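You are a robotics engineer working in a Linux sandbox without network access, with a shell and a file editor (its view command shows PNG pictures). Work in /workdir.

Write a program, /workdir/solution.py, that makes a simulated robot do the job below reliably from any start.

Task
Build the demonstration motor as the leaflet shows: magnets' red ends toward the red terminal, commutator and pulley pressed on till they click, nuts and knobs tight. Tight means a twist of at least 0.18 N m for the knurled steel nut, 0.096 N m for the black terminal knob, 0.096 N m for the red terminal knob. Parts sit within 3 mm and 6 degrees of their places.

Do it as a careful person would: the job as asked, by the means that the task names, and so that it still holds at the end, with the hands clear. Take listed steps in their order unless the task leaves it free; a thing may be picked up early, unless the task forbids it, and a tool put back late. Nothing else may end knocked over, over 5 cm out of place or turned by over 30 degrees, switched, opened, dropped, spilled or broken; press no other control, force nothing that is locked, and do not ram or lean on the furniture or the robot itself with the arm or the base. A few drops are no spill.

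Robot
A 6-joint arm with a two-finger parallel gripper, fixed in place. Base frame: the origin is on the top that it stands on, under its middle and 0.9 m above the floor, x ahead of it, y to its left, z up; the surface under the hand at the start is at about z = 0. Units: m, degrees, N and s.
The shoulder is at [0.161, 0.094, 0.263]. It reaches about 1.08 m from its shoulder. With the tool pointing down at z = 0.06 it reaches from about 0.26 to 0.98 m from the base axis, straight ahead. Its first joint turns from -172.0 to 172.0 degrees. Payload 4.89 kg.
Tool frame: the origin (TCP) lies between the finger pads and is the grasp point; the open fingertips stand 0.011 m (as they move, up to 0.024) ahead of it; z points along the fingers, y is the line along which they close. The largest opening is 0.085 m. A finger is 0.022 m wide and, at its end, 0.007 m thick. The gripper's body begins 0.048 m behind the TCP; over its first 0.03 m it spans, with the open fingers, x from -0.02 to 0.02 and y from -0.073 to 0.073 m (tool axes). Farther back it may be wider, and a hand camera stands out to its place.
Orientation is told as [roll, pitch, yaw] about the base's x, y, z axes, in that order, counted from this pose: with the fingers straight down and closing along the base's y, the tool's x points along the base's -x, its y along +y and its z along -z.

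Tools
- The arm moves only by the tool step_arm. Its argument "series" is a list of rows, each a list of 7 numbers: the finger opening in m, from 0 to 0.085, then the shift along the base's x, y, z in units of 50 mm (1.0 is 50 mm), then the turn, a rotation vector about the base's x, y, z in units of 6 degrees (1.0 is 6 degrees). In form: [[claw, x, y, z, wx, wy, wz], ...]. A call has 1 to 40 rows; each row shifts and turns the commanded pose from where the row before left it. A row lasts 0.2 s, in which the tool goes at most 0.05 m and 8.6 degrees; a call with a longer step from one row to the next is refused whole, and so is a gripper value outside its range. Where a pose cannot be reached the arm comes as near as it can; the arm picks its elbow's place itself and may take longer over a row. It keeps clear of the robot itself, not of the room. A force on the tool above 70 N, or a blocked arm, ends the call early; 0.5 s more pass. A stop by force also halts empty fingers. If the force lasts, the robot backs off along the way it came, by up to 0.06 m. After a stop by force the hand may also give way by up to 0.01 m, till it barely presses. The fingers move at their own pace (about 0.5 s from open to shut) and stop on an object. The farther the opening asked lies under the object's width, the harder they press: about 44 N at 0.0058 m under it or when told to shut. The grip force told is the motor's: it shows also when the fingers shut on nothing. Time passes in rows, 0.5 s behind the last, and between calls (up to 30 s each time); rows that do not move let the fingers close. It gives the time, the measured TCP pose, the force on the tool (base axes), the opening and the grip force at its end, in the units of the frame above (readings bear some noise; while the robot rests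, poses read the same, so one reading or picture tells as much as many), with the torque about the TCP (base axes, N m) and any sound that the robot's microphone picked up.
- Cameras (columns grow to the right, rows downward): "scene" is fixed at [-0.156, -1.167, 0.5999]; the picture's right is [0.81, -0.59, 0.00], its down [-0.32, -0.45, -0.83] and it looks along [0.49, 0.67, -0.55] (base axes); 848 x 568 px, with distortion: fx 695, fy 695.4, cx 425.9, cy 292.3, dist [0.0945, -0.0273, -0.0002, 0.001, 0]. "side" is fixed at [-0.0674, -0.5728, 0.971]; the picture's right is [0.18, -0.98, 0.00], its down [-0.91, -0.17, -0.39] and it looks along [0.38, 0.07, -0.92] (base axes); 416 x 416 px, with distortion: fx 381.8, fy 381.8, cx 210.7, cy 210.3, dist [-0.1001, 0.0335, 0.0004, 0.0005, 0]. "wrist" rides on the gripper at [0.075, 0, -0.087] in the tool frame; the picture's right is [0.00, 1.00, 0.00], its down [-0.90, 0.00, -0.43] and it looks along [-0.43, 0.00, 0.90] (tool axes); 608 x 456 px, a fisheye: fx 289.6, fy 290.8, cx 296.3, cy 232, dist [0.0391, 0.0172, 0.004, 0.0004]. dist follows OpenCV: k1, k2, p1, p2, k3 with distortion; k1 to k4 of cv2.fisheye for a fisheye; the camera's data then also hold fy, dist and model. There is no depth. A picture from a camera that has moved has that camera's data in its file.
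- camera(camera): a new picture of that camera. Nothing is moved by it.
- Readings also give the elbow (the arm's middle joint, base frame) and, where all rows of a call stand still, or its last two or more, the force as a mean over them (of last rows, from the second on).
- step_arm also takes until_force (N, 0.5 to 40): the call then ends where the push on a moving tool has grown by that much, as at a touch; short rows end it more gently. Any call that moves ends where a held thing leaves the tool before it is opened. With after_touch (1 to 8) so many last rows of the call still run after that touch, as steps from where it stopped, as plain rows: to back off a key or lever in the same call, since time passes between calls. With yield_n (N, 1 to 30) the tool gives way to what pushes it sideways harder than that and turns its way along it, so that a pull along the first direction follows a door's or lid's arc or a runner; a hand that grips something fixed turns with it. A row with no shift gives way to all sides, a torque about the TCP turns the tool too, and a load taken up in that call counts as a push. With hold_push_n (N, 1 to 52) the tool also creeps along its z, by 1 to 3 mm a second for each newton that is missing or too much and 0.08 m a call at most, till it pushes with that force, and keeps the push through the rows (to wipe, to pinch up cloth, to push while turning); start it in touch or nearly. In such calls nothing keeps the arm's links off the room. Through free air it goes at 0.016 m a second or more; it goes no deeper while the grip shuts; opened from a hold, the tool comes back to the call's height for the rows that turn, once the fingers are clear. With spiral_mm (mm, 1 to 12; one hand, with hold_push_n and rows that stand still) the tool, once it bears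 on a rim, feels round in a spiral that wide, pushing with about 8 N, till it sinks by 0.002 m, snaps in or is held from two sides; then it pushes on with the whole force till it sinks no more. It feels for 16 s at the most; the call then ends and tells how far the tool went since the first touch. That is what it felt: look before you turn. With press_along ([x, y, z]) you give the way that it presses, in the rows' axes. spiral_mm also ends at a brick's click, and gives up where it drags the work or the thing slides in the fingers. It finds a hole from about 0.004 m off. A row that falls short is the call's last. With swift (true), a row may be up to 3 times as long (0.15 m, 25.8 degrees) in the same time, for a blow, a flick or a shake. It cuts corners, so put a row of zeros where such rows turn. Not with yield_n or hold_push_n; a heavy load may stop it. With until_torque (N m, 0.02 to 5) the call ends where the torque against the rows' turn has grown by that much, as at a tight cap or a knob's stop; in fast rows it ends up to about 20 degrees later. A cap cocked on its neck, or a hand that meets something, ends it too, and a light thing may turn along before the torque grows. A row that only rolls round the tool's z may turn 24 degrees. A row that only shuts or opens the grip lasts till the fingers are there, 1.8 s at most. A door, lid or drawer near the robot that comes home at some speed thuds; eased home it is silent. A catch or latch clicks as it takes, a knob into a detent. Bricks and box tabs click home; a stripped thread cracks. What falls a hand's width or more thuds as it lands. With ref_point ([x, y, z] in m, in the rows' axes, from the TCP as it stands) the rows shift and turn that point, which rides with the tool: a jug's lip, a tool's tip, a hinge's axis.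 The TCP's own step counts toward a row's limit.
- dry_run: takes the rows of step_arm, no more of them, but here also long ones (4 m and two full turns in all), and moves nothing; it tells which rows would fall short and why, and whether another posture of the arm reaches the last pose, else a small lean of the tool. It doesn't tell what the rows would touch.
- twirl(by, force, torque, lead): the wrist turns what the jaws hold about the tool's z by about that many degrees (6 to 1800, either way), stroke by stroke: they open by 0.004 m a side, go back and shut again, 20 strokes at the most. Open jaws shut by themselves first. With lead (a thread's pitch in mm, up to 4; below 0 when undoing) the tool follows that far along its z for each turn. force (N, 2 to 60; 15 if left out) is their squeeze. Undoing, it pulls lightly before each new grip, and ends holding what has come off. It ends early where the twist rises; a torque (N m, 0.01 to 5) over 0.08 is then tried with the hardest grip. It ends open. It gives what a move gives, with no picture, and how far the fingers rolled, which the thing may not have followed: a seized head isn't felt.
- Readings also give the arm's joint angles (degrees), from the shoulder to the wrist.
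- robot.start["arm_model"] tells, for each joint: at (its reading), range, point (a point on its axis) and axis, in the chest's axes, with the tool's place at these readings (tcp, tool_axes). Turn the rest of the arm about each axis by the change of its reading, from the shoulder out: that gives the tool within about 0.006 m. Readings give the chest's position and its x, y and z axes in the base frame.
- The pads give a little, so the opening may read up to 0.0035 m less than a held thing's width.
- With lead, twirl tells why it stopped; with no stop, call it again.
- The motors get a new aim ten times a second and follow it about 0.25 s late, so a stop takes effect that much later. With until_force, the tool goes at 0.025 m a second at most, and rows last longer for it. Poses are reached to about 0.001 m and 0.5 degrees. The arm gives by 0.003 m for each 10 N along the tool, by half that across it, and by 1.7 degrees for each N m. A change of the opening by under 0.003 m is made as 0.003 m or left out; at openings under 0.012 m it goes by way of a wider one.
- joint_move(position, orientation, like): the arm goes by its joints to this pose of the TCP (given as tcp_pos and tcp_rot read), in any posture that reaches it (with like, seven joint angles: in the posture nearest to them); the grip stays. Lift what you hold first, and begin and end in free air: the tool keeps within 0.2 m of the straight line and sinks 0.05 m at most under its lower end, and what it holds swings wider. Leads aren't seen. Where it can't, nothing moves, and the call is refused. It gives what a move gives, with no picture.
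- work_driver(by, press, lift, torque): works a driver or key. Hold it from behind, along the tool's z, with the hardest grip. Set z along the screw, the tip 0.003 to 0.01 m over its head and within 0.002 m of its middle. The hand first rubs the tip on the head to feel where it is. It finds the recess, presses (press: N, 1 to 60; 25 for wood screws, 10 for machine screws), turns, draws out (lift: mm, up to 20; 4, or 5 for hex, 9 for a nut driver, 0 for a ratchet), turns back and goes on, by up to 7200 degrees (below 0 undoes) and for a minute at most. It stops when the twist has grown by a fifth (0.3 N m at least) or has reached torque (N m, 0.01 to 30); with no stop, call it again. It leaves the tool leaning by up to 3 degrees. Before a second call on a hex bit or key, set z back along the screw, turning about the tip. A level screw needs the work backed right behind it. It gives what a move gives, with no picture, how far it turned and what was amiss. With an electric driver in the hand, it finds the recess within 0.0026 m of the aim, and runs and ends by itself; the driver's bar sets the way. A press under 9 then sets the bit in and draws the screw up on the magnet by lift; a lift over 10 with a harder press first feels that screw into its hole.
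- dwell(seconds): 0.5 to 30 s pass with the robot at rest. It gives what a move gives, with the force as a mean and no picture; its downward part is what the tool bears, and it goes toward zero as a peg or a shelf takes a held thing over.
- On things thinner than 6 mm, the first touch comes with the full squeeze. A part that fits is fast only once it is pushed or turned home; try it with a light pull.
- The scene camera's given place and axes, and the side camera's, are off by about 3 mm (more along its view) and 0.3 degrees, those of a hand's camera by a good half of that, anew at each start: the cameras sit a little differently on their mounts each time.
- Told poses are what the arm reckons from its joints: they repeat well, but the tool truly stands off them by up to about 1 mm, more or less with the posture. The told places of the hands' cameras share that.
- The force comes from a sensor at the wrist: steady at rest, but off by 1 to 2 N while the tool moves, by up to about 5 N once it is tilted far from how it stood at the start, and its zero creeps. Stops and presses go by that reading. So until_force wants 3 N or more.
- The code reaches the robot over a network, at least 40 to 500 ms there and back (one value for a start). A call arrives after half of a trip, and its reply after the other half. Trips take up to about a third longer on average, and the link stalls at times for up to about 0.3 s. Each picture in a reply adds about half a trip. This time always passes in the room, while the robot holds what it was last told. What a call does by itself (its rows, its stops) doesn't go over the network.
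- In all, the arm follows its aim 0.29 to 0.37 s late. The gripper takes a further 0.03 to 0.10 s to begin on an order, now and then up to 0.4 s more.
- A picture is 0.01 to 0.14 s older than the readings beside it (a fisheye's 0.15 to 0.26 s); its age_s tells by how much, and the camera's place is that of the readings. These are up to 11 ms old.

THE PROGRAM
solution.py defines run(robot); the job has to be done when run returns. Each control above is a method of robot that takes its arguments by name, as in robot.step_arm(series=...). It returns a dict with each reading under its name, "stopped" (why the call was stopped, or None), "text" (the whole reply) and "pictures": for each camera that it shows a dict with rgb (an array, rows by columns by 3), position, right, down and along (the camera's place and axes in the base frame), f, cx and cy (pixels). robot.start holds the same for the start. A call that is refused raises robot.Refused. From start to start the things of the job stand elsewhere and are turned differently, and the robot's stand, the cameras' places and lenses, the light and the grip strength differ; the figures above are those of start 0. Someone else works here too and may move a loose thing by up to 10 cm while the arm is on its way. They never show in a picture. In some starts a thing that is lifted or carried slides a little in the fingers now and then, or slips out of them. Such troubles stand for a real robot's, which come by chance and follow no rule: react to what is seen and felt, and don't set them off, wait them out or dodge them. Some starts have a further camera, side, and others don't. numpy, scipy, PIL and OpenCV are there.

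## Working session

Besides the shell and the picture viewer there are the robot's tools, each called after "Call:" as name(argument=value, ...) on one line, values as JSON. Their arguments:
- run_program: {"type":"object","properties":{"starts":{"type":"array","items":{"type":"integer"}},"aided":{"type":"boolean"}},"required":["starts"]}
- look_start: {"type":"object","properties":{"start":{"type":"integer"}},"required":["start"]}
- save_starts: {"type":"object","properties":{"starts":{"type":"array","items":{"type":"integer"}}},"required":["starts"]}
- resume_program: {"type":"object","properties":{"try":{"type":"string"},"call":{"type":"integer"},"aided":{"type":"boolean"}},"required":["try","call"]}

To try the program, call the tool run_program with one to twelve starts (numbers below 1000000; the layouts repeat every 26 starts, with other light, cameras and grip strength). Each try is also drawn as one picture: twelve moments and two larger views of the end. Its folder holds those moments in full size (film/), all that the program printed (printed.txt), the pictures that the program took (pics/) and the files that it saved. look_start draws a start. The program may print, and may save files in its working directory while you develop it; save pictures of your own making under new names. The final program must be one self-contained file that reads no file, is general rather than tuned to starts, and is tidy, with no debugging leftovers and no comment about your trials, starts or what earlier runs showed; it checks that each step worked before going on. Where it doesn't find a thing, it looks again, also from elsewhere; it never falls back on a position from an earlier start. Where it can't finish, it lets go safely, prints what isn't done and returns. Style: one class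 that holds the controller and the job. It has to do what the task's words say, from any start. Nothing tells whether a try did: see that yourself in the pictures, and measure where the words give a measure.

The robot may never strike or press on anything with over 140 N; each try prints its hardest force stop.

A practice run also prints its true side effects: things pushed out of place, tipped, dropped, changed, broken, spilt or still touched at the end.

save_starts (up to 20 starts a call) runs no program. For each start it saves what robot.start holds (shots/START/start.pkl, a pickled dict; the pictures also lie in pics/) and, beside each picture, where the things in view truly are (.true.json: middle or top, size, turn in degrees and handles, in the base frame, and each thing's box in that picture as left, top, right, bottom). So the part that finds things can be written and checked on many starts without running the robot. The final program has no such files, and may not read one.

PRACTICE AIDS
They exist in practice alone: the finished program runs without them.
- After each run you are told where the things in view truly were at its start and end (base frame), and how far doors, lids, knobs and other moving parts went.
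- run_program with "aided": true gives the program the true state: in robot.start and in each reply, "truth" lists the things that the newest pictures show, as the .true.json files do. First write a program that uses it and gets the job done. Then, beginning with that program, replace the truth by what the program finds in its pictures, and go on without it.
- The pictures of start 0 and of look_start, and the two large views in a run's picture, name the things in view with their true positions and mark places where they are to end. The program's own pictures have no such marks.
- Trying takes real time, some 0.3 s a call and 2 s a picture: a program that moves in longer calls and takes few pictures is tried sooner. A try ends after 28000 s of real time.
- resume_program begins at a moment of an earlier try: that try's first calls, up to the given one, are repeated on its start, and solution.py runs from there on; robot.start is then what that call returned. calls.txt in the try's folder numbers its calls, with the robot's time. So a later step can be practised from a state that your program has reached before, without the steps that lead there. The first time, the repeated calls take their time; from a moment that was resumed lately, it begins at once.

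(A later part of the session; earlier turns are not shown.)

```bash
cd /workdir/dev; cat p4b_find.py
```

```text
# ---------------------------------------------------------------- finding things

class Sweep:
    """The shades that some pictures show at the points of a box over the bench."""

    def __init__(self, views, pose, low, high, cell, heights):
        self.cell, self.yaw = cell, yaw_of(pose)
        grid = np.meshgrid(*(np.arange(a, b, cell) for a, b in zip(low, high)), heights, indexing="ij")
        self.points = apply(pose, np.stack(grid, -1))
        self.shades = []
        for view in views:
            pixels = view.pixel(view.project(self.points))
            weight = view.clear[pixels] * np.clip(0.25 / norm(self.points - view.eye), 0.5, 1) ** 2
            self.shades.append((np.flatnonzero(weight), weight[weight > 0], view.shade[pixels][weight > 0]))

    def evidence(self, paints):
        """For each point, how well the pictures agree that it has one of these paints (-1 to 1)."""
        table = paint_table()[paints].max(0)
        total, weights = np.zeros((2, self.points.size // 3), np.float32)
        for seen, weight, shade in self.shades:
            total[seen] += weight * table[shade]
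            weights[seen] += weight
        return (total / (weights + 0.3)).reshape(self.points.shape[:3])

    def inside(self, thing, margin):
        near = norm(self.points - thing.middle) < thing.shape.radius + margin
        near[near] = thing.depth_of(self.points[near]) > -margin
        return near

    def blobs(self, kind, free):
        """For each point, how likely the heart of a thing of this kind lies there (0 to 2)."""
        evidence = self.evidence(kind.paints) + 1
        centre, round_it = (cv2.GaussianBlur(layer, (0, 0), k * kind.girth / self.cell).reshape(evidence.shape)
                            for k, layer in ((0.8, evidence * free), (3, evidence)))
        return centre - 0.8 * round_it

    def footprints(self, kind, free, count):
        """The poses at which a large thing's outline fits best round a patch of its paint."""
        evidence = np.where(free, self.evidence(kind.paints), 0)[..., 0].clip(0, 1).astype(np.float32)
        half = (kind.shape.high - kind.shape.low)[:2] / 2
        reach = int((norm(half) + 0.02) / self.cell)
        offsets = np.moveaxis(np.mgrid[-reach:reach + 1, -reach:reach + 1], 0, -1) * self.cell
        fits = []
        for yaw in range(0, 180, 2):
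            outside = (np.abs(offsets @ flat(yaw=yaw)[:2, :2]) - half).max(-1)
            stencil = np.clip(-outside / self.cell, -0.5, 0.5) * (outside < 0.02)
            fits.append(cv2.filter2D(evidence, -1, stencil / stencil[stencil > 0].sum(), borderType=cv2.BORDER_CONSTANT))
        fit, yaws, points = np.max(fits, 0), 2 * np.argmax(fits, 0), self.points[:, :, 0]
        poses = []
        while len(poses) < count and fit.max() > 0.12:
            best = np.unravel_index(fit.argmax(), fit.shape)
            poses.append(flat(*points[best][:2], 0, yaws[best] + self.yaw))
            fit[norm(points - points[best]) < half.min()] = 0
        return poses


def rough_scores(shape, poses, views):
    """A quick measure, for many poses at once, of how much of the pictures a shape accounts for."""
    turns, places = poses[:, :3, :3].transpose(0, 2, 1), poses[:, None, :3, 3]
    faces, edges = shape.few_faces, shape.few_edges
    scores, looks = np.zeros(len(poses)), looks_of(faces, poses)
    for view in views:
        eye = (view.eye - places) @ poses[:, :3, :3]
        area = np.maximum(dot(unit(eye - faces["point"]), faces["area"]), 0)
        pixels = view.pixel(view.project(faces["point"] @ turns + places))
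        paint = paint_table()[looks, view.shade[pixels]] * view.clear[pixels]
        scores += 4 * (area * paint).sum(1) / norm(faces["area"]).sum()
        left, right = (eye[:, 0] @ edges[side].T > dot(edges["point"], edges[side]) for side in ("left", "right"))
        which, edge = np.nonzero(left != right)
        spots, ends = (view.project((points[edge, None] @ turns[which] + places[which])[:, 0])
                       for points in (edges["point"], edges["point"] + edges["run"]))
        plain = view.edges_at(spots, unit(ends - spots)[:, ::-1] * [1, -1])
        scores += np.bincount(which, plain, len(poses)) / (np.bincount(which, minlength=len(poses)) + 1)
    return scores / len(views)


@lru_cache(maxsize=None)
def attitudes(kind):
    """Orientations of every sort, each with the kind's heart at the origin."""
    spins = [flat(yaw=yaw) for yaw in ([0] if kind.round else range(0, 360, 24))]
    return np.array([tipped(axis) @ spin for axis in sphere(100) for spin in spins]) @ frame(-kind.heart)


def resting(kind, rests, place, floor):
    """Poses of a part in these rests on the floor, turned every way, with its heart over a place."""
    levels = {floor.under(place, margin).round(3) for margin in (-0.012, 0, kind.shape.radius / 2)}
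    poses = [flat(*place[:2], level, yaw) @ shifted(rest, -apply(rest, kind.heart) * [1, 1, 0])
             for rest in rests for level in levels if level < place[2] + 0.02
             for yaw in range(0, 360, 360 if kind.round and abs(rest[2, 2]) > 0.99 else 10)]
    return np.reshape(poses, (-1, 4, 4))


def rough_poses(kind, poses, views, spread, count):
    """From the best of these poses, a few that account better for the pictures, found by ever smaller random steps."""
    dice = np.random.default_rng(0)
    order, chosen = np.argsort(-rough_scores(kind.shape, poses, views)), []
    for pose in poses[order[:200]]:
        if len(chosen) < count and all(kind.angle_between(pose, other) > 30 or abs((pose - other)[2] @ [*kind.heart, 1]) > 4 * MM for other in chosen):
            chosen.append(pose)
    best, tries = np.array(chosen), 40
    spread = np.r_[np.multiply(spread[:3], max(MM, kind.shape.radius / 20)), np.radians(spread[3:])]
    for size in (1, 1, 0.7, 0.5, 0.35, 0.25, 0.15):
        steps = dice.normal(size=(len(best), tries, 6)) * size * spread
        steps[:, 0] = 0
        poses = np.repeat(best @ frame(kind.heart), tries, 0)
        poses[:, :3, :3] = Rotation.from_rotvec(steps[..., 3:].reshape(-1, 3)).as_matrix() @ poses[:, :3, :3]
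        poses[:, :3, 3] += steps[..., :3].reshape(-1, 3)
        poses = poses @ frame(-kind.heart)
        winners = rough_scores(kind.shape, poses, views).reshape(-1, tries).argmax(1)
        best = poses[np.arange(len(best)) * tries + winners]
    return list(best)


def table_colour(views, centre, radius):
    """The commonest colour that these pictures of one camera show on the bench round a point."""
    points = np.mgrid[-radius:radius:60j, -radius:radius:60j, 0:1].reshape(3, -1).T + centre * [1, 1, 0]
    colours = np.vstack([view.smooth[view.pixel(view.project(points))][view.sees(points)] for view in views])
    offness = tones(colours) - tones(TABLE_COLOUR)
    likely = (norm(offness[:, 1:]) < 0.25) & (np.abs(offness[:, 0]) < 0.7)
    if likely.sum() < 50:
        return TABLE_COLOUR
    colours, offness = colours[likely], offness[likely]
    some = offness[::1 + len(offness) // 400, 1:]
    alike = norm(some[:, None] - offness[:, 1:]) < 0.025
    bare = alike[(alike.sum(1) * np.exp(-(norm(some) / 0.2) ** 2)).argmax()]
    return np.median(colours[bare & (offness[:, 0] >= np.median(offness[bare, 0]))], 0)


def clearest(views, thing, others, count, least=0.0):
    """Sightings of a thing in the pictures that show most of it."""
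    points = apply(thing.pose, thing.shape.few_faces["point"][:60])
    near = sorted(views, key=lambda view: -(view.sees(points) / norm(points - view.eye)).sum())[:count + 3]
    sightings = [Sighting(thing, view, others) for view in near]
    sightings = [sighting for sighting in sightings if sighting.share(thing.pose) > least]
    return sorted(sightings, key=lambda s: -s.share(thing.pose) / norm(s.view.eye - thing.middle))[:count]


def merit(sightings, pose):
    """From about 0.2 for a chance likeness to 1 for a thing that the pictures show just so."""
    edges, paint = likeness(sightings, pose)
    return 0.65 * edges + 0.35 * paint


def support(sightings, pose):
    """How much of the pictures a pose explains, to choose between poses that look nearly the same."""
    length, borne_out, _, painted = sum((s.match(pose) for s in sightings), np.zeros(4))
    return borne_out - 0.35 * length + 0.2 * painted


def overlaps(thing, others):
    points = apply(thing.pose, thing.shape.few_faces["point"])
    return any((other.depth_of(points) > -MM).mean() > 0.25 for other in others)


Guess = namedtuple("Guess", "score thing")


class Bench:
    """What is known to be where."""

    LOW, HIGH = np.array([-0.42, -0.345]), np.array([0.52, 0.385])
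    ABSENT, GONE, DOUBTFUL, FAINT, SURE = 0.25, 0.33, 0.45, 0.63, 0.68

    def __init__(self):
        self.base = None
        self.fixtures = [Thing(PEDESTAL, np.eye(4))]
        self.loose, self.built, self.phantoms = [], [], []

    def things(self, but=None):
        return [thing for thing in [self.base, *self.fixtures, *self.built, *self.loose] if thing not in (None, but)]

    def missing(self, kind):
        return kind.count - sum(thing.kind is kind for thing in self.things())

    def move_base(self, pose):
        for thing in self.built:
            thing.pose = pose @ inverse(self.base.pose) @ thing.pose
        self.base.pose = pose

    @staticmethod
    def find_large(kinds, views, sweep, free, tries, others):
        """The large thing of one of these kinds whose outline the pictures bear out best, or None."""
        best = 0, None
        for footprint in sweep.footprints(kinds[0], free, tries):
            for kind, yaw in product(kinds, (0, 180)):
                thing = Thing(kind, footprint @ flat(yaw=yaw) @ frame(-kind.shape.middle * [1, 1, 0]))
                sightings = clearest(views, thing, others, 4)
                for slide in {LEAFLET: (0, -0.02, 0.02), RACK: (0, -0.008, 0.008)}.get(kind, (0,)):
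                    pose = fit_edges(sightings, thing.pose @ flat(slide), (6, 6, 0, 0, 0, 2), (6, 4, 3, 2))
                    length, borne_out, _, _ = sum((s.match(pose) for s in sightings), np.zeros(4))
                    if borne_out - 0.2 * length > best[0]:
                        best = borne_out - 0.2 * length, Thing(kind, pose)
        return best[1]

    def find_base(self, views, guess):
        """The base, if the pictures show it near a pose."""
        sweep = Sweep(views, guess, (-0.3, -0.25), (0.3, 0.25), 4 * MM, [PLATE * MM])
        base = self.find_large([BASE], views, sweep, True, 1, [])
        return base if base and merit(clearest(views, base, [], 3), base.pose) > self.GONE else None

    def find_fixtures(self, views):
        for kinds, height, tries in (((PLAIN_TRAY, FITTED_TRAY), 9 * MM, 1), ((RACK,), 18 * MM, 1), ((LEAFLET,), 0, 3)):
            sweep = Sweep(views, self.base.pose, (-0.9, -0.35), (0.55, 0.5), 5 * MM, [height])
            for _ in range(sum(self.missing(kind) for kind in kinds)):
                free = Terrain(self.things(), self.base.middle, 1.0, 4 * MM).under(sweep.points, 0.01) == 0
                found = self.find_large([kind for kind in kinds if self.missing(kind)], views, sweep, free, tries, self.things())
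                self.fixtures += [found] if found else []

    def follow_trays(self, views):
        """Finds anew the trays that these pictures show, in case they have been moved."""
        for tray in [thing for thing in self.fixtures if thing.kind in (PLAIN_TRAY, FITTED_TRAY)]:
            others = self.things(but=tray)
            sightings = clearest([view for view in views if norm(view.eye - tray.middle) < 0.35], tray, others, 4, least=0.4)
            if len(sightings) > 1 and likeness(sightings, tray.pose)[0] < 0.4:
                sweep = Sweep(views, tray.pose, (-0.22, -0.3), (0.22, 0.3), 5 * MM, [9 * MM])
                free = Terrain(others, tray.middle, 0.5, 4 * MM).under(sweep.points, 0.01) == 0
                found = self.find_large([tray.kind], views, sweep, free, 1, others) or tray
                tray.pose = max(tray.pose, found.pose, key=lambda pose: likeness(sightings, pose)[0])

    def identify(self, kind, place, views, floor):
        """The best guess for a part of this kind near a place: upright, else in another rest, else any way round."""
        sightings = clearest(views, Thing(kind, frame(place - kind.heart)), self.things(), 4)
        best = Guess(0, None)
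        for rests, count, favour in ((kind.rests[:1], 3, 0.05), (kind.rests[1:], 5, 0.02), (None, 5 if kind.round else 10, 0)):
            spread, centre = (3, 3, 0.2, 0, 0, 8) if rests else (3, 3, 3, 12, 12, 12), place
            for _ in range(2):
                if len(sightings) < 2 or best.score > self.SURE and kind.tilt(best.thing.pose) < 5:
                    break
                poses = resting(kind, rests, centre, floor) if rests else frame(centre) @ attitudes(kind)
                if not len(poses):
                    break
                if best.thing and not rests:
                    poses = np.array([best.thing.pose, *poses])
                poses = rough_poses(kind, poses, [s.view for s in sightings[:3]], spread, count)
                poses = [fit_edges(sightings, pose, spread, (4, 3, 2)) for pose in poses]
                rating = lambda pose: merit(sightings, pose) - self.unrest(kind, pose, floor) + favour
                pose = max(poses, key=rating)
                if rating(pose) < max(0.3, best.score - 0.15):
                    break
                pose = self.polish(kind, pose, sightings, spread)
                best = max(best, Guess(rating(pose) - self.vagueness(pose, sightings), Thing(kind, pose)), key=lambda g: g.score)
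                centre, before = apply(pose, kind.heart), centre
                if norm((centre - before)[:2]) < 5 * MM:
                    break
        return best

    @staticmethod
    def polish(kind, pose, sightings, spread):
        """Tries the poses that are easily taken for this one: turned over, or slid along the part's own axes."""
        slides = np.vstack([np.eye(3), -np.eye(3)]) * max(4 * MM, kind.shape.radius / 8)
        for changes in (kind.lookalikes, [np.eye(4), *map(frame, slides)]):
            poses = [pose @ change for change in changes if spread[2] > 1 or abs((pose @ change - pose)[2, 3]) < MM
                     or change[:3, :3].trace() < 0]
            pose = max((fit_edges(sightings, pose, spread, (3, 2, 1.5)) for pose in poses), key=lambda p: support(sightings, p))
        return pose

    @staticmethod
    def vagueness(pose, sightings):
        """A fine for a pose that fits hardly better than those beside it, as chance likenesses along a strip do."""
        beside = [pose @ frame(side * 0.01 * axis) for axis in np.eye(3) for side in (1, -1) if abs(pose[2, :3] @ axis) < 0.7]
        return 2 * np.clip(max(merit(sightings, other) for other in beside) - merit(sightings, pose) + 0.07, 0, 0.08)

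    @staticmethod
    def unrest(kind, pose, floor):
        """A fine for a pose at which a part would float over the things under it, or sink into them."""
        floating, sunk = (floor.headroom(pose[None], kind.shape.probes, margin)[0] for margin in (0.006, -0.012))
        return 25 * max(floating - 2 * MM, -sunk - 2 * MM, 0)

    def find_parts(self, views, low, high, heights):
        """Looks for the missing parts in a box that is given in the base's frame."""
        sweep = Sweep(views, self.base.pose, np.maximum(low, self.LOW), np.minimum(high, self.HIGH), 4 * MM, heights)
        decor = [thing for thing in self.fixtures if thing.kind in (RACK, LEAFLET, PEDESTAL)]
        free = Terrain(decor, self.base.middle, 0.7, 4 * MM).under(sweep.points, 4 * MM) == 0
        for thing in self.things():
            free &= ~sweep.inside(thing, -3 * MM if thing.kind not in PARTS else 4 * MM)
        for kind in filter(self.missing, PARTS):
            rivals = [other for other in PARTS if other.paints == kind.paints and self.missing(other)]
            floor = Terrain(self.things(), self.base.middle, 0.7, 2 * MM)
            phantoms = [thing for thing in self.phantoms if thing.kind is kind]
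            alike = [thing for thing in self.loose if set(thing.kind.paints) & set(kind.paints)] + phantoms
            unexplained = free & (Terrain(alike, self.base.middle, 0.7, 4 * MM).under(sweep.points, 4 * MM) == 0)
            blobs, guesses = sweep.blobs(kind, unexplained), []
            for place in self.usual_places(kind):
                blobs += unexplained & (norm(sweep.points - place) < 6 * MM)
            for _ in range(self.missing(kind) + 7):
                if blobs.max() < 0.15 or sum(guess.score > self.SURE for guess in guesses) >= self.missing(kind):
                    break
                place = sweep.points[np.unravel_index(blobs.argmax(), blobs.shape)]
                blobs[norm(sweep.points - place) < 3 * kind.girth] = 0
                guess = max((self.identify(rival, place, views, floor) for rival in rivals), key=lambda g: g.score)
                if guess.score > self.DOUBTFUL:
                    blobs[sweep.inside(guess.thing, 8 * MM)] = 0
                    guesses += [guess] * (guess.thing.kind is kind)
            for score, thing in sorted(guesses, key=lambda g: -g.score):
                if self.missing(kind) and not overlaps(thing, self.loose + self.built + phantoms):
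                    thing.score, thing.doubtful = score, score < self.SURE or kind.tilt(thing.pose) > 5
                    self.loose.append(thing)
                    free &= ~sweep.inside(thing, 4 * MM)

    def usual_places(self, kind):
        """Pillars look much like the bench, so the tray's pegs are tried first for them."""
        return [apply(tray.pose, peg * MM + UP * 0.046) for tray in self.fixtures for peg in PEGS
                if tray.kind is FITTED_TRAY and kind is PILLAR]

    def distrust(self, part):
        """Has a part looked at anew. One that never showed clearly is taken for a chance likeness."""
        part.doubtful = True
        if part.score < self.FAINT:
            self.loose.remove(part)
            self.phantoms.append(part)

    def review(self, views):
        """Follows the loose parts that these pictures show well. Forgets, and returns, those that are gone."""
        gone = []
        for thing in self.loose:
            near = [view for view in views if norm(view.eye - thing.middle) < 0.33]
            sightings = clearest(near, thing, self.things(but=thing), 3, least=0.6)
            turn = 0 if thing.kind.round and tilt_of(thing.pose) < 5 else 2
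            pose = fit_edges(sightings, thing.pose, (2, 2, 0, 0, 0, turn), (4, 3, 2, 1.5))
            if sightings and merit(sightings, pose) < self.GONE:
                gone.append(thing)
            elif any(norm((sighting.view.eye - thing.middle)[:2]) < 0.12 for sighting in sightings):
                thing.pose = pose
        self.loose = [thing for thing in self.loose if thing not in gone]
        return gone

    def confirms(self, part, views):
        """Whether nothing in the pictures speaks against a part being where it is taken to be."""
        sightings = clearest(views, part, self.things(but=part), 3, least=0.25)
        pose = fit_edges(sightings, part.pose, (1, 1, 1, 1, 1, 1), (3, 2, 1.5))
        return not sightings or merit(sightings, pose) > self.ABSENT and norm(apply(pose, part.shape.middle) - part.middle) < 3 * MM
```

```bash
cd /workdir/dev; sed -n 1,430p p5_job.py
```

```text
# ---------------------------------------------------------------- the leaflet's steps

class Step:
    """One part going to its place, in the base's frame (mm).

    at: where its underside is when it is let go. rims: the heights at which it would be caught if it missed.
    on_shaft, pressed: it is threaded on the rotor's shaft, pushed till it clicks. swing: it goes in tipped back by this
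    angle and is then stood up. tight: the height to which it is then screwed down, and the twist (N m) that it needs.
    """

    def __init__(self, name, kind, at, rims, yaw=0, on_shaft=False, pressed=False, swing=0, tight=None):
        self.name, self.kind, self.on_shaft, self.pressed, self.swing = name, kind, on_shaft, pressed, swing
        self.pose = flat(*np.multiply(at, MM), yaw)
        self.rim = (rims[0] - at[2]) * MM
        self.slack = min(2.5, (rims[-1] - at[2]) / 2) * MM
        self.thread, self.twist = ((at[2] - tight[0]) * MM, tight[1]) if tight else (0, 0)
        self.part, self.spun = None, 0


def leaflet_steps():
    return [Step("bearing cup", CUP, (0, 0, 20), [26.2]),
            Step("first pole shoe", SHOE, (29.7, 0, 20), [26.2]),
            Step("second pole shoe", SHOE, (-29.7, 0, 20), [26.2], yaw=180),
            Step("first magnet", MAGNET, (74.7, 0, 38), [42.2]),
            Step("second magnet", MAGNET, (-74.7, 0, 38), [42.2]),
            Step("rotor", ROTOR, (0, 0, 24), [40]),
            Step("commutator", COMMUTATOR, (0, 0, 72), [142], on_shaft=True, pressed=True),
            Step("first brush holder", BRUSH, (*BRUSH_PLACES[0], 20), [30.2], yaw=BRUSH_ANGLE, swing=4),
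            Step("second brush holder", BRUSH, (*BRUSH_PLACES[1], 20), [30.2], yaw=BRUSH_ANGLE + 180, swing=4),
            Step("first pillar", PILLAR, (0, 52, 20), [121.5]),
            Step("second pillar", PILLAR, (0, -52, 20), [121.5]),
            Step("bridge", BRIDGE, (0, 0, 98), [142, 121.5], on_shaft=True),
            Step("flanged bush", BUSH, (0, 0, 99), [142, 106], on_shaft=True),
            Step("first nut", NUT, (0, 52, 110.5), [121.5], tight=(106, 0.18)),
            Step("second nut", NUT, (0, -52, 110.5), [121.5], tight=(106, 0.18)),
            Step("pulley", PULLEY, (0, 0, 132), [142], on_shaft=True, pressed=True),
            Step("red knob", RED_KNOB, (96, -48, 34.2), [39.7], tight=(28, 0.096)),
            Step("black knob", BLACK_KNOB, (-96, -48, 34.2), [39.7], tight=(28, 0.096))]


Plan = namedtuple("Plan", "cost part width grasp hold gap goal")


class Setback(Exception):
    """Something went otherwise than planned, and the step has to be taken up again."""


class NoWay(Setback):
    """The arm can't get to a pose."""


# ---------------------------------------------------------------- the controller and the job

class MotorBuilder:
    ATTEMPTS = 12
    GAZE = np.array([-0.2, 0.0, 0.98])
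    BACK_OFF = frame((0, 0, -0.035))
    HOVER, CLEARANCE = 0.012, 0.02
    GIVE, ASTRIDE = 0.0003, 0.012
    TURNS, FIRMLY, NIP = 6, (1.7, 1.25), 2.3
    PICK_GAPS, DROP_GAPS = (12 * MM, 7 * MM, 4 * MM), (8 * MM, 4 * MM)
    UNSEEN = Shape([block(2400, 1400, 0, 120, ANY), block(2400, 500, 0, 280, ANY, at=(0, 430, 0))], step=200)
    SURVEY = np.array([(-0.25, -0.17, 0), (-0.05, -0.19, 0), (0.15, -0.19, 0), (0.33, -0.08, 0), (0.3, 0.2, 0),
                       (0.11, 0.14, 0), (-0.09, 0.14, 0), (-0.28, 0.24, 0), (-0.25, 0.03, 0)])
    SLIDES = np.array([frame((x * MM, 0, z * MM), (0, turn, 0)) for x in np.arange(-7, 7.1, 0.5)
                       for z in np.arange(-2, 10.1, 0.5) for turn in (-8, -4, 0, 4, 8)])
    SWIVELS = np.array([frame((x * MM, 0, z * MM), (0, turn, 0)) for x in range(-8, 9, 2) for z in range(-8, 9, 2)
                        for turn in range(-70, 71, 10)])

    def __init__(self, robot):
        self.robot, self.reading, self.opening = robot, robot.start, FULLY_OPEN
        self.steps, self.bench = leaflet_steps(), Bench()
        self.todo = list(self.steps)
        self.mount, self.bias, self.table = np.zeros(6), np.zeros(3), TABLE_COLOUR
        self.held = self.hold = self.outline = self.width = None
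        self.free_force, self.clicked = np.zeros(3), False
        self.lost, self.failed = [], []

    def say(self, text):
        print(f"{self.reading['time']:5.0f} s  {text}")

    # ------------------------------------------------------------ the job

    def build(self):
        try:
            self.persist(self.take_stock)
            for _ in range(2 * len(self.steps)):
                if self.todo:
                    self.persist(self.advance)
            self.todo = self.todo or self.out_of_place()
        except Setback as setback:
            self.say(f"giving up: {setback}")
        self.withdraw()
        self.say("not done: " + ", ".join(step.name for step in self.todo) if self.todo else "the motor is built")

    def persist(self, action, *arguments):
        for _ in range(self.ATTEMPTS):
            try:
                return action(*arguments)
            except Setback as setback:
                self.say(setback)
        raise Setback("too many setbacks")

    def advance(self):
        """Carries out, or goes on with, the first step that is still to do."""
        step = self.todo[0]
        if step.part is None:
            self.bring(step)
        if step.pressed:
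            self.press_home(step)
        elif not step.spun and not self.stands(step.part):
            self.take_back(step, "isn't in its place")
        if step.twist:
            self.screw_down(step)
        self.say(f"{self.todo.pop(0).name}: done")

    def bring(self, step):
        if self.held:
            self.set_down()
        for fussy in (step.kind.shape.high[2] < 0.05, False, False, False, False):
            parts = self.candidates(step.kind)
            seated = [part for part in parts if self.sits(part, step) and not step.pressed]
            if seated:
                self.bench.loose.remove(seated[0])
                return self.record(step)
            plan = self.direct_plan(parts, step)
            staging = (not plan or fussy and plan.cost > 11) and self.staging_plan(parts)
            if not staging:
                break
            self.say(f"moving the {step.kind.name} to where it can be taken better")
            self.pick(staging)
            self.set_down()
        if staging or not plan:
            for part in parts:
                self.bench.distrust(part)
                if not staging and part in self.bench.loose:
                    self.nudge(part)
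            raise Setback(f"no way found to take the {step.kind.name} to its place")
        self.pick(plan)
        gap = self.insert(step, inverse(self.bench.base.pose) @ plan.goal)
        self.record(step)
        self.release(gap)

    def record(self, step):
        step.part, step.spun = Thing(step.kind, self.bench.base.pose @ step.pose), 0
        self.bench.built.append(step.part)

    def take_back(self, step, why):
        self.bench.built.remove(step.part)
        self.lost.append(step.part.middle)
        step.part = None
        self.todo = [other for other in self.steps if other is step or other in self.todo]
        raise Setback(f"the {step.name} {why}")

    def sits(self, part, step):
        place = Thing(step.kind, self.bench.base.pose @ step.pose)
        return norm(part.middle - place.middle) < 2.5 * MM and step.kind.angle_between(part.pose, place.pose) < 5

    def out_of_place(self):
        """Looks the motor over and returns the steps whose parts neither clicked home nor are seen where they belong."""
        views = self.look_round(self.bench.base.middle, 0.09, 0.24)
        self.locate_base(views)
        return [step for step in self.steps if not step.pressed and not self.bench.confirms(step.part, views)]

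    def withdraw(self):
        for action in (self.set_down, self.stand_clear):
            try:
                action()
            except Setback as setback:
                self.say(setback)

    def stand_clear(self):
        self.travel(self.viewpoint(self.tool[:3, 3] * [1, 1, 0], 0.36), self.opening)

    # ------------------------------------------------------------ looking

    def look(self):
        """A picture of the hand's camera. The tool's readings are brought into line with the camera's place."""
        view = View(self.robot.camera(camera="wrist")["pictures"]["wrist"], self.reading["width"])
        view.mount(self.mount)
        view.balance(self.table)
        self.bias += (view.tool - self.tool)[:3, 3]
        return view

    def viewpoint(self, point, distance, roll=0):
        """A free pose from which the hand's camera looks down on a point, as nearly as asked."""
        leans = [np.eye(4)] + [flat(yaw=way) @ frame(turn=(lean, 0, 0)) for lean in (12, 24, 36, 48) for way in range(0, 360, 45)]
        tools = np.array([lean @ flat(yaw=yaw) @ HAND_DOWN for lean in leans for yaw in range(0, 360, 15)] * 6)
        farther = np.repeat([0, -0.04, 0.03, 0.06, 0.1, 0.15], len(tools) // 6)
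        tools[:, :3, 3] = point - dot(tools[:, :3, :3], (CAMERA[:3, 3] + (distance + farther[:, None]) * self.GAZE)[:, None])
        posture, terrain = Posture(tools), self.overview()
        cost = lean_of(tools) / 15 + np.abs(farther) / 0.03 + np.abs(posture.roll - roll) / 40 + self.mistrust(tools)
        order = np.argsort(cost)
        for tool in tools[order[((posture.leeway > 0.02) & terrain.clears(posture))[order]]]:
            if terrain.headroom(tool[None], self.probes(FULLY_OPEN), 0.02)[0] > self.CLEARANCE:
                return tool
        return None

    def look_at(self, points, distance, rolls=(0,)):
        """Pictures of those of the points that the camera can be brought over."""
        views = []
        for point, roll in product(points, rolls):
            tool = self.viewpoint(point, distance, roll)
            if tool is not None:
                with suppress(NoWay):
                    self.travel(tool, FULLY_OPEN)
                    views.append(self.look())
        return views

    def look_round(self, point, radius, distance):
        first = np.random.default_rng(round(self.reading["time"])).uniform(0, 90)
        return self.look_at([point + apply(flat(yaw=first + yaw), (radius, 0, 0)) for yaw in range(0, 360, 90)], distance)

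    def take_stock(self):
        """Finds the base, how the hand's camera sits, the furniture and the parts."""
        bench = self.bench = Bench()
        views = self.find_base()
        views += self.look_at([bench.base.middle], 0.25, rolls=(80, 0, -80))
        pose = fit_edges([Sighting(bench.base, view) for view in views], bench.base.pose, (4, 4, 0, 0, 0, 2),
                         (6, 4, 3, 2, 2, 1.5), mount=self.mount)
        bench.move_base(pose)
        bench.fixtures.pop()
        bench.find_fixtures(views)
        self.survey(views)

    def find_base(self):
        """Finds the base from high up and returns the pictures that show it. The rest of the bench counts as filled."""
        rough = [View(picture, self.reading["width"] if name == "wrist" else None)
                 for name, picture in self.robot.start["pictures"].items()]
        for view in rough:
            view.balance(table_colour([view], np.zeros(3), 1.0))
        for bearing in (0, -60, 60):
            for guess in Sweep(rough, np.eye(4), (-1.1, -1.1), (1.1, 1.1), 6 * MM, [0.02]).footprints(BASE, True, 2):
                guess = guess @ flat(yaw=180 * (inverse(guess)[1, 3] > 0))
                self.bench.fixtures.append(Thing(self.UNSEEN, guess))
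                views = self.look_at(apply(guess, [(x, 0, 0) for x in (-0.35, 0, 0.3)]), 0.43)
                unseen = self.bench.fixtures.pop()
                self.table = table_colour(views, guess[:3, 3], 0.4) if views else TABLE_COLOUR
                for view in views:
                    view.balance(self.table)
                self.bench.base = self.bench.find_base(views, guess)
                if self.bench.base:
                    self.bench.fixtures.append(unseen)
                    return views
            rough += self.look_at([apply(flat(yaw=bearing), (0.6, 0, 0))], 0.5)
        raise Setback("the base wasn't found")

    def survey(self, views=(), offset=(0, 0, 0)):
        views = [*views, *self.look_at(apply(self.bench.base.pose, self.SURVEY + offset), 0.27)]
        self.bench.review(views)
        self.bench.find_parts(views, self.bench.LOW, self.bench.HIGH, np.arange(0.008, 0.05, 0.009))

    def search(self, point, reach, distance):
        """Looks round a point, brings what is known there up to date and returns the parts newly found."""
        level = min(point[2], self.overview(unseen=False).under(point, 0.02))
        views = self.look_round(np.r_[point[:2], level], distance / 3, distance)
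        self.locate_base(views)
        self.bench.follow_trays(views)
        self.bench.review(views)
        known = len(self.bench.loose)
        centre = apply(inverse(self.bench.base.pose), point)[:2]
        top = Terrain(self.bench.built, point, reach, 4 * MM).heights.max()
        self.bench.find_parts(views, centre - reach, centre + reach, np.arange(0.008, max(top + 0.02, 0.05), 0.009))
        return self.bench.loose[known:]

    def candidates(self, kind):
        """The loose parts of a kind, once whatever was lost from sight has been looked for."""
        while self.lost:
            self.search(self.lost.pop(), 0.15, 0.23)
        for offset in ((0, 0, 0), (0.06, 0.05, 0), (-0.06, -0.05, 0)):
            for part in [part for part in self.bench.loose if part.kind is kind and part.doubtful]:
                if part in self.bench.loose:
                    self.inspect(part)
            parts = [part for part in self.bench.loose if part.kind is kind]
            if parts:
                return parts
            self.survey(offset=offset)
        self.bench.phantoms.clear()
        raise Setback(f"no {kind.name} was found")

    def inspect(self, part):
        """Finds a part anew from close by."""
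        self.bench.loose.remove(part)
        found = self.search(part.middle, 0.03, 0.16)
        for thing in found:
            thing.doubtful = False
        if not found:
            self.search(part.middle, 0.15, 0.23)

    def locate_base(self, views):
        """Follows the base, and the rotor on it. Returns whether the base was seen."""
        base = self.bench.base
        others = self.bench.things(but=base) + [self.held] * bool(self.held)
        sightings = [Sighting(base, view, others) for view in views if norm((view.eye - base.middle)[:2]) < 0.2]
        pose = fit_edges(sightings, shifted(base.pose, -UP * base.pose[2, 3]), (2, 2, 0.5, 0, 0, 1), (5, 3, 2, 1.5))
        if likeness(sightings, pose)[0] < 0.3:
            return False
        self.bench.move_base(pose)
        return True

    def locate_rotor(self, views):
        """Till the bush holds it, the rotor has some play in its cup. Returns where its top is."""
        parts, step = {part.kind: part for part in self.bench.built}, next(step for step in self.steps if step.kind is ROTOR)
        rotor, upright = step.part, self.bench.base.pose @ step.pose
        others = self.bench.things(but=rotor) + [self.held] * bool(self.held)
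        sightings = [Sighting(rotor, view, others) for view in views]
        most = 1 if BUSH in parts else 3 if COMMUTATOR in parts else 9
        poses = np.array([upright @ frame(turn=(x, y, 0)) for x, y in product(np.arange(-most, most + 0.1, 1 / 3), repeat=2)])
        starts = poses[np.argsort(-sum(sighting.scan(upright, poses) for sighting in sightings))[:4]]
        fits = [fit_edges(sightings, start, (0.5, 0.5, 0.3, 1, 1, 0), (3, 2, 1.5), hinge=np.zeros(3)) for start in starts]
        rotor.pose = max(fits, key=lambda pose: support(sightings, pose))
        if COMMUTATOR in parts:
            parts[COMMUTATOR].pose = rotor.pose @ flat(z=(parts[COMMUTATOR].pose - rotor.pose)[2, 3])
        elif tilt_of(rotor.pose) > 3:
            self.take_back(step, "doesn't stand in its cup")
        return apply(rotor.pose, UP * ROTOR.shape.high[2])

    def stands(self, part):
        """Whether a part that has just been let go is seen to be in its place."""
        views = [self.look()]
        for roll in (-60, 60, None):
            self.locate_base(views)
            if part.kind in (ROTOR, COMMUTATOR):
                self.locate_rotor(views)
            if self.bench.confirms(part, views):
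                return True
            views += self.look_at([part.middle], 0.17, [roll]) if roll else []
        return False

    def follow(self, view):
        """Finds how the held part has slid in the fingers."""
        part, tool = self.held, view.tool
        part.pose = tool @ inverse(self.hold)
        sighting = Sighting(Thing(self.outline, part.pose), view, self.bench.things(), held=True)
        slid = tool @ self.SLIDES @ inverse(tool) @ part.pose
        starts = [part.pose, *slid[np.argsort(-sighting.scan(part.pose, slid))[:6]]]
        fits = [fit_edges([sighting], start, (2, 0.5, 2, 0.5, 2, 0.5), (2.5, 2, 1.5, 1), tool[:3, :3]) for start in starts]
        pose = fits[np.argmax([sighting.snugness(fit) + 0.08 * (fit is fits[0]) for fit in fits])]
        if norm(apply(pose, part.shape.points) - apply(part.pose, part.shape.points)).max() > 1.4 * MM:
            part.pose, self.hold = pose, inverse(pose) @ tool
        if sighting.snugness(pose) < 0.35:
            self.find_swivel(view)

    def find_swivel(self, view):
        """Looks for the held part in all the ways that it can have turned between the pads."""
        part, tool = self.held, view.tool
        sighting = Sighting(part, view, self.bench.things(), held=True)
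        tips = frame(UP * tip_reach(self.width))
        poses = tool @ tips @ self.SWIVELS @ inverse(tool @ tips) @ part.pose
        starts = [part.pose, *poses[np.argsort(-rough_scores(part.shape, poses, [view]))[:8]]]
        fits = [fit_edges([sighting], start, (2, 0.5, 2, 1, 5, 1), (6, 4, 3, 2, 1.5), tool[:3, :3]) for start in starts]
        best = np.argmax([merit([sighting], fit) + 0.25 * (fit is fits[0]) for fit in fits])
        if best:
            part.pose = fits[best]
            self.hold, self.outline = inverse(part.pose) @ tool, Outline(sighting, part.pose)

    # ------------------------------------------------------------ planning

    def mistrust(self, tools):
        """A fine for poses like those that have led to nothing."""
        return sum((4.0 * (norm(tools[:, :3, 3] - tool[:3, 3]) < 0.07) * (dot(tools[:, :3, :3], tool[:3, :3]).sum(1) > 2.9)
                    for tool in self.failed), np.zeros(len(tools)))

    def rate(self, part, poses, holds, widths, gaps, most_lean):
        """For a part at each pose and each hold on it: what it costs to have the hand there, and how far it can open."""
        terrain, overview = Terrain(self.bench.things(but=part), poses[0][:3, 3]), self.overview(but=part)
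        costs, openings = np.full((len(poses), len(holds)), np.inf), np.zeros((len(poses), len(holds)))
        for pose, cost, opening in zip(poses, costs, openings):
            tools, itself = pose @ holds, Terrain([Thing(part.kind, pose)], pose[:3, 3], 0.14)
            backed, posture = tools @ self.BACK_OFF, Posture(tools)
            leeway = np.minimum(posture.leeway, Posture(shifted(backed, UP * 0.03)).leeway)
            able = (lean_of(tools) < most_lean) & (leeway > 0.002) & overview.clears(posture)
            for width, (rank, gap) in product(np.unique(widths), enumerate(gaps)):
                some = np.flatnonzero(able & (widths == width) & (cost > 1.5 * rank ** 2))
                room = terrain.room(tools[some], (width, width + gap))
                some, room = some[room > 0], room[room > 0]
                room = np.minimum(room, terrain.room(backed[some], [width + gap])) * itself.room(backed[some], [width + gap], 1)
                fine = np.array([np.inf, 4, 1.5, 0])[room] + 1.5 * rank ** 2
                better = fine < cost[some]
                cost[some[better]], opening[some[better]] = fine[better], gap
            cost += 0.08 * lean_of(tools) + 80 * (0.03 - leeway).clip(0) + 0.004 * np.abs(posture.roll) + self.mistrust(tools)
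        return costs, openings

    def plan(self, part, choices, pick_lean, drop_lean, most):
        """The best way to take a part so that it can be let go at a goal of the first list that allows it, or None."""
        grasps = grasps_of(part.kind)
        (picks,), (gaps,) = self.rate(part, [part.pose], grasps.tool, grasps.width, self.PICK_GAPS, pick_lean)
        picks += grasps.cost
        order = np.argsort(picks)
        families, firsts = np.unique(grasps.family[order], return_index=True)
        taken = order[firsts][np.searchsorted(families, grasps.family)]
        some = np.flatnonzero(np.isfinite(picks[taken]) & (grasps.skew == 0))
        for goals in choices if len(some) else ():
            drops = self.rate(part, goals, grasps.tool[some], grasps.width[some], self.DROP_GAPS, drop_lean)[0]
            totals = drops + picks[taken[some]]
            goal, drop = np.unravel_index(totals.argmin(), totals.shape)
            pick = taken[some[drop]]
            hold = grasps.tool[grasps.family[pick] if grasps.skew[pick] else pick]
            if totals[goal, drop] < most:
                return Plan(totals[goal, drop], part, grasps.width[pick], grasps.tool[pick], hold, gaps[pick],
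                            goals[goal] @ grasps.tool[some[drop]] @ inverse(hold))
        return None

    def direct_plan(self, parts, step):
        """The best way to take one of these parts straight to its place, or None."""
        goals = [self.bench.base.pose @ step.pose @ flip for flip in step.kind.flips]
        drop_lean = 10 if step.pressed else 60 if step.kind is ROTOR else 25
        parts = [part for part in parts if part.kind.tilt(part.pose) < 5 or part.kind is ROTOR]
        for pick_lean, most in ((16, 7), (70, 18)):
            plans = [plan for part in parts if (plan := self.plan(part, [goals], pick_lean, drop_lean, most))]
            if plans:
                return min(plans, key=lambda plan: plan.cost)
        return None

    def clear_spot(self, part):
        """A place on the bench with room round it, easy to reach."""
        spots = apply(self.bench.base.pose, np.mgrid[-0.26:0.36:0.02, -0.27:-0.1:0.02, 0:1].reshape(3, -1).T) * [1, 1, 0]
        terrain = self.overview(but=part, unseen=False)
        room = sum(terrain.under(spots, margin) == 0 for margin in (0.03, 0.05, 0.07, 0.09, 0.12))
        leeway = Posture(np.array([frame(spot, (0, 0, polar(frame(spot))[0])) @ HAND_DOWN for spot in spots])).leeway
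        return spots[np.argmax(room + 30 * leeway.clip(max=0.12) - norm(spots - part.middle))]

    def resting_places(self, part):
        """Lists of poses on the clear bench: in each rest or tipped so as to sink into it, the most upright first.
        A part that lies is best stood up later if its top points at the robot."""
        kind, spot = part.kind, self.clear_spot(part)
        for rest, angle in product(sorted(kind.rests, key=kind.tilt), (0, 14, 28, 55)):
            poses = [flat(*spot, yaw) @ pose @ flip for pose in (kind.leanings(rest, angle) if angle else [rest])
```

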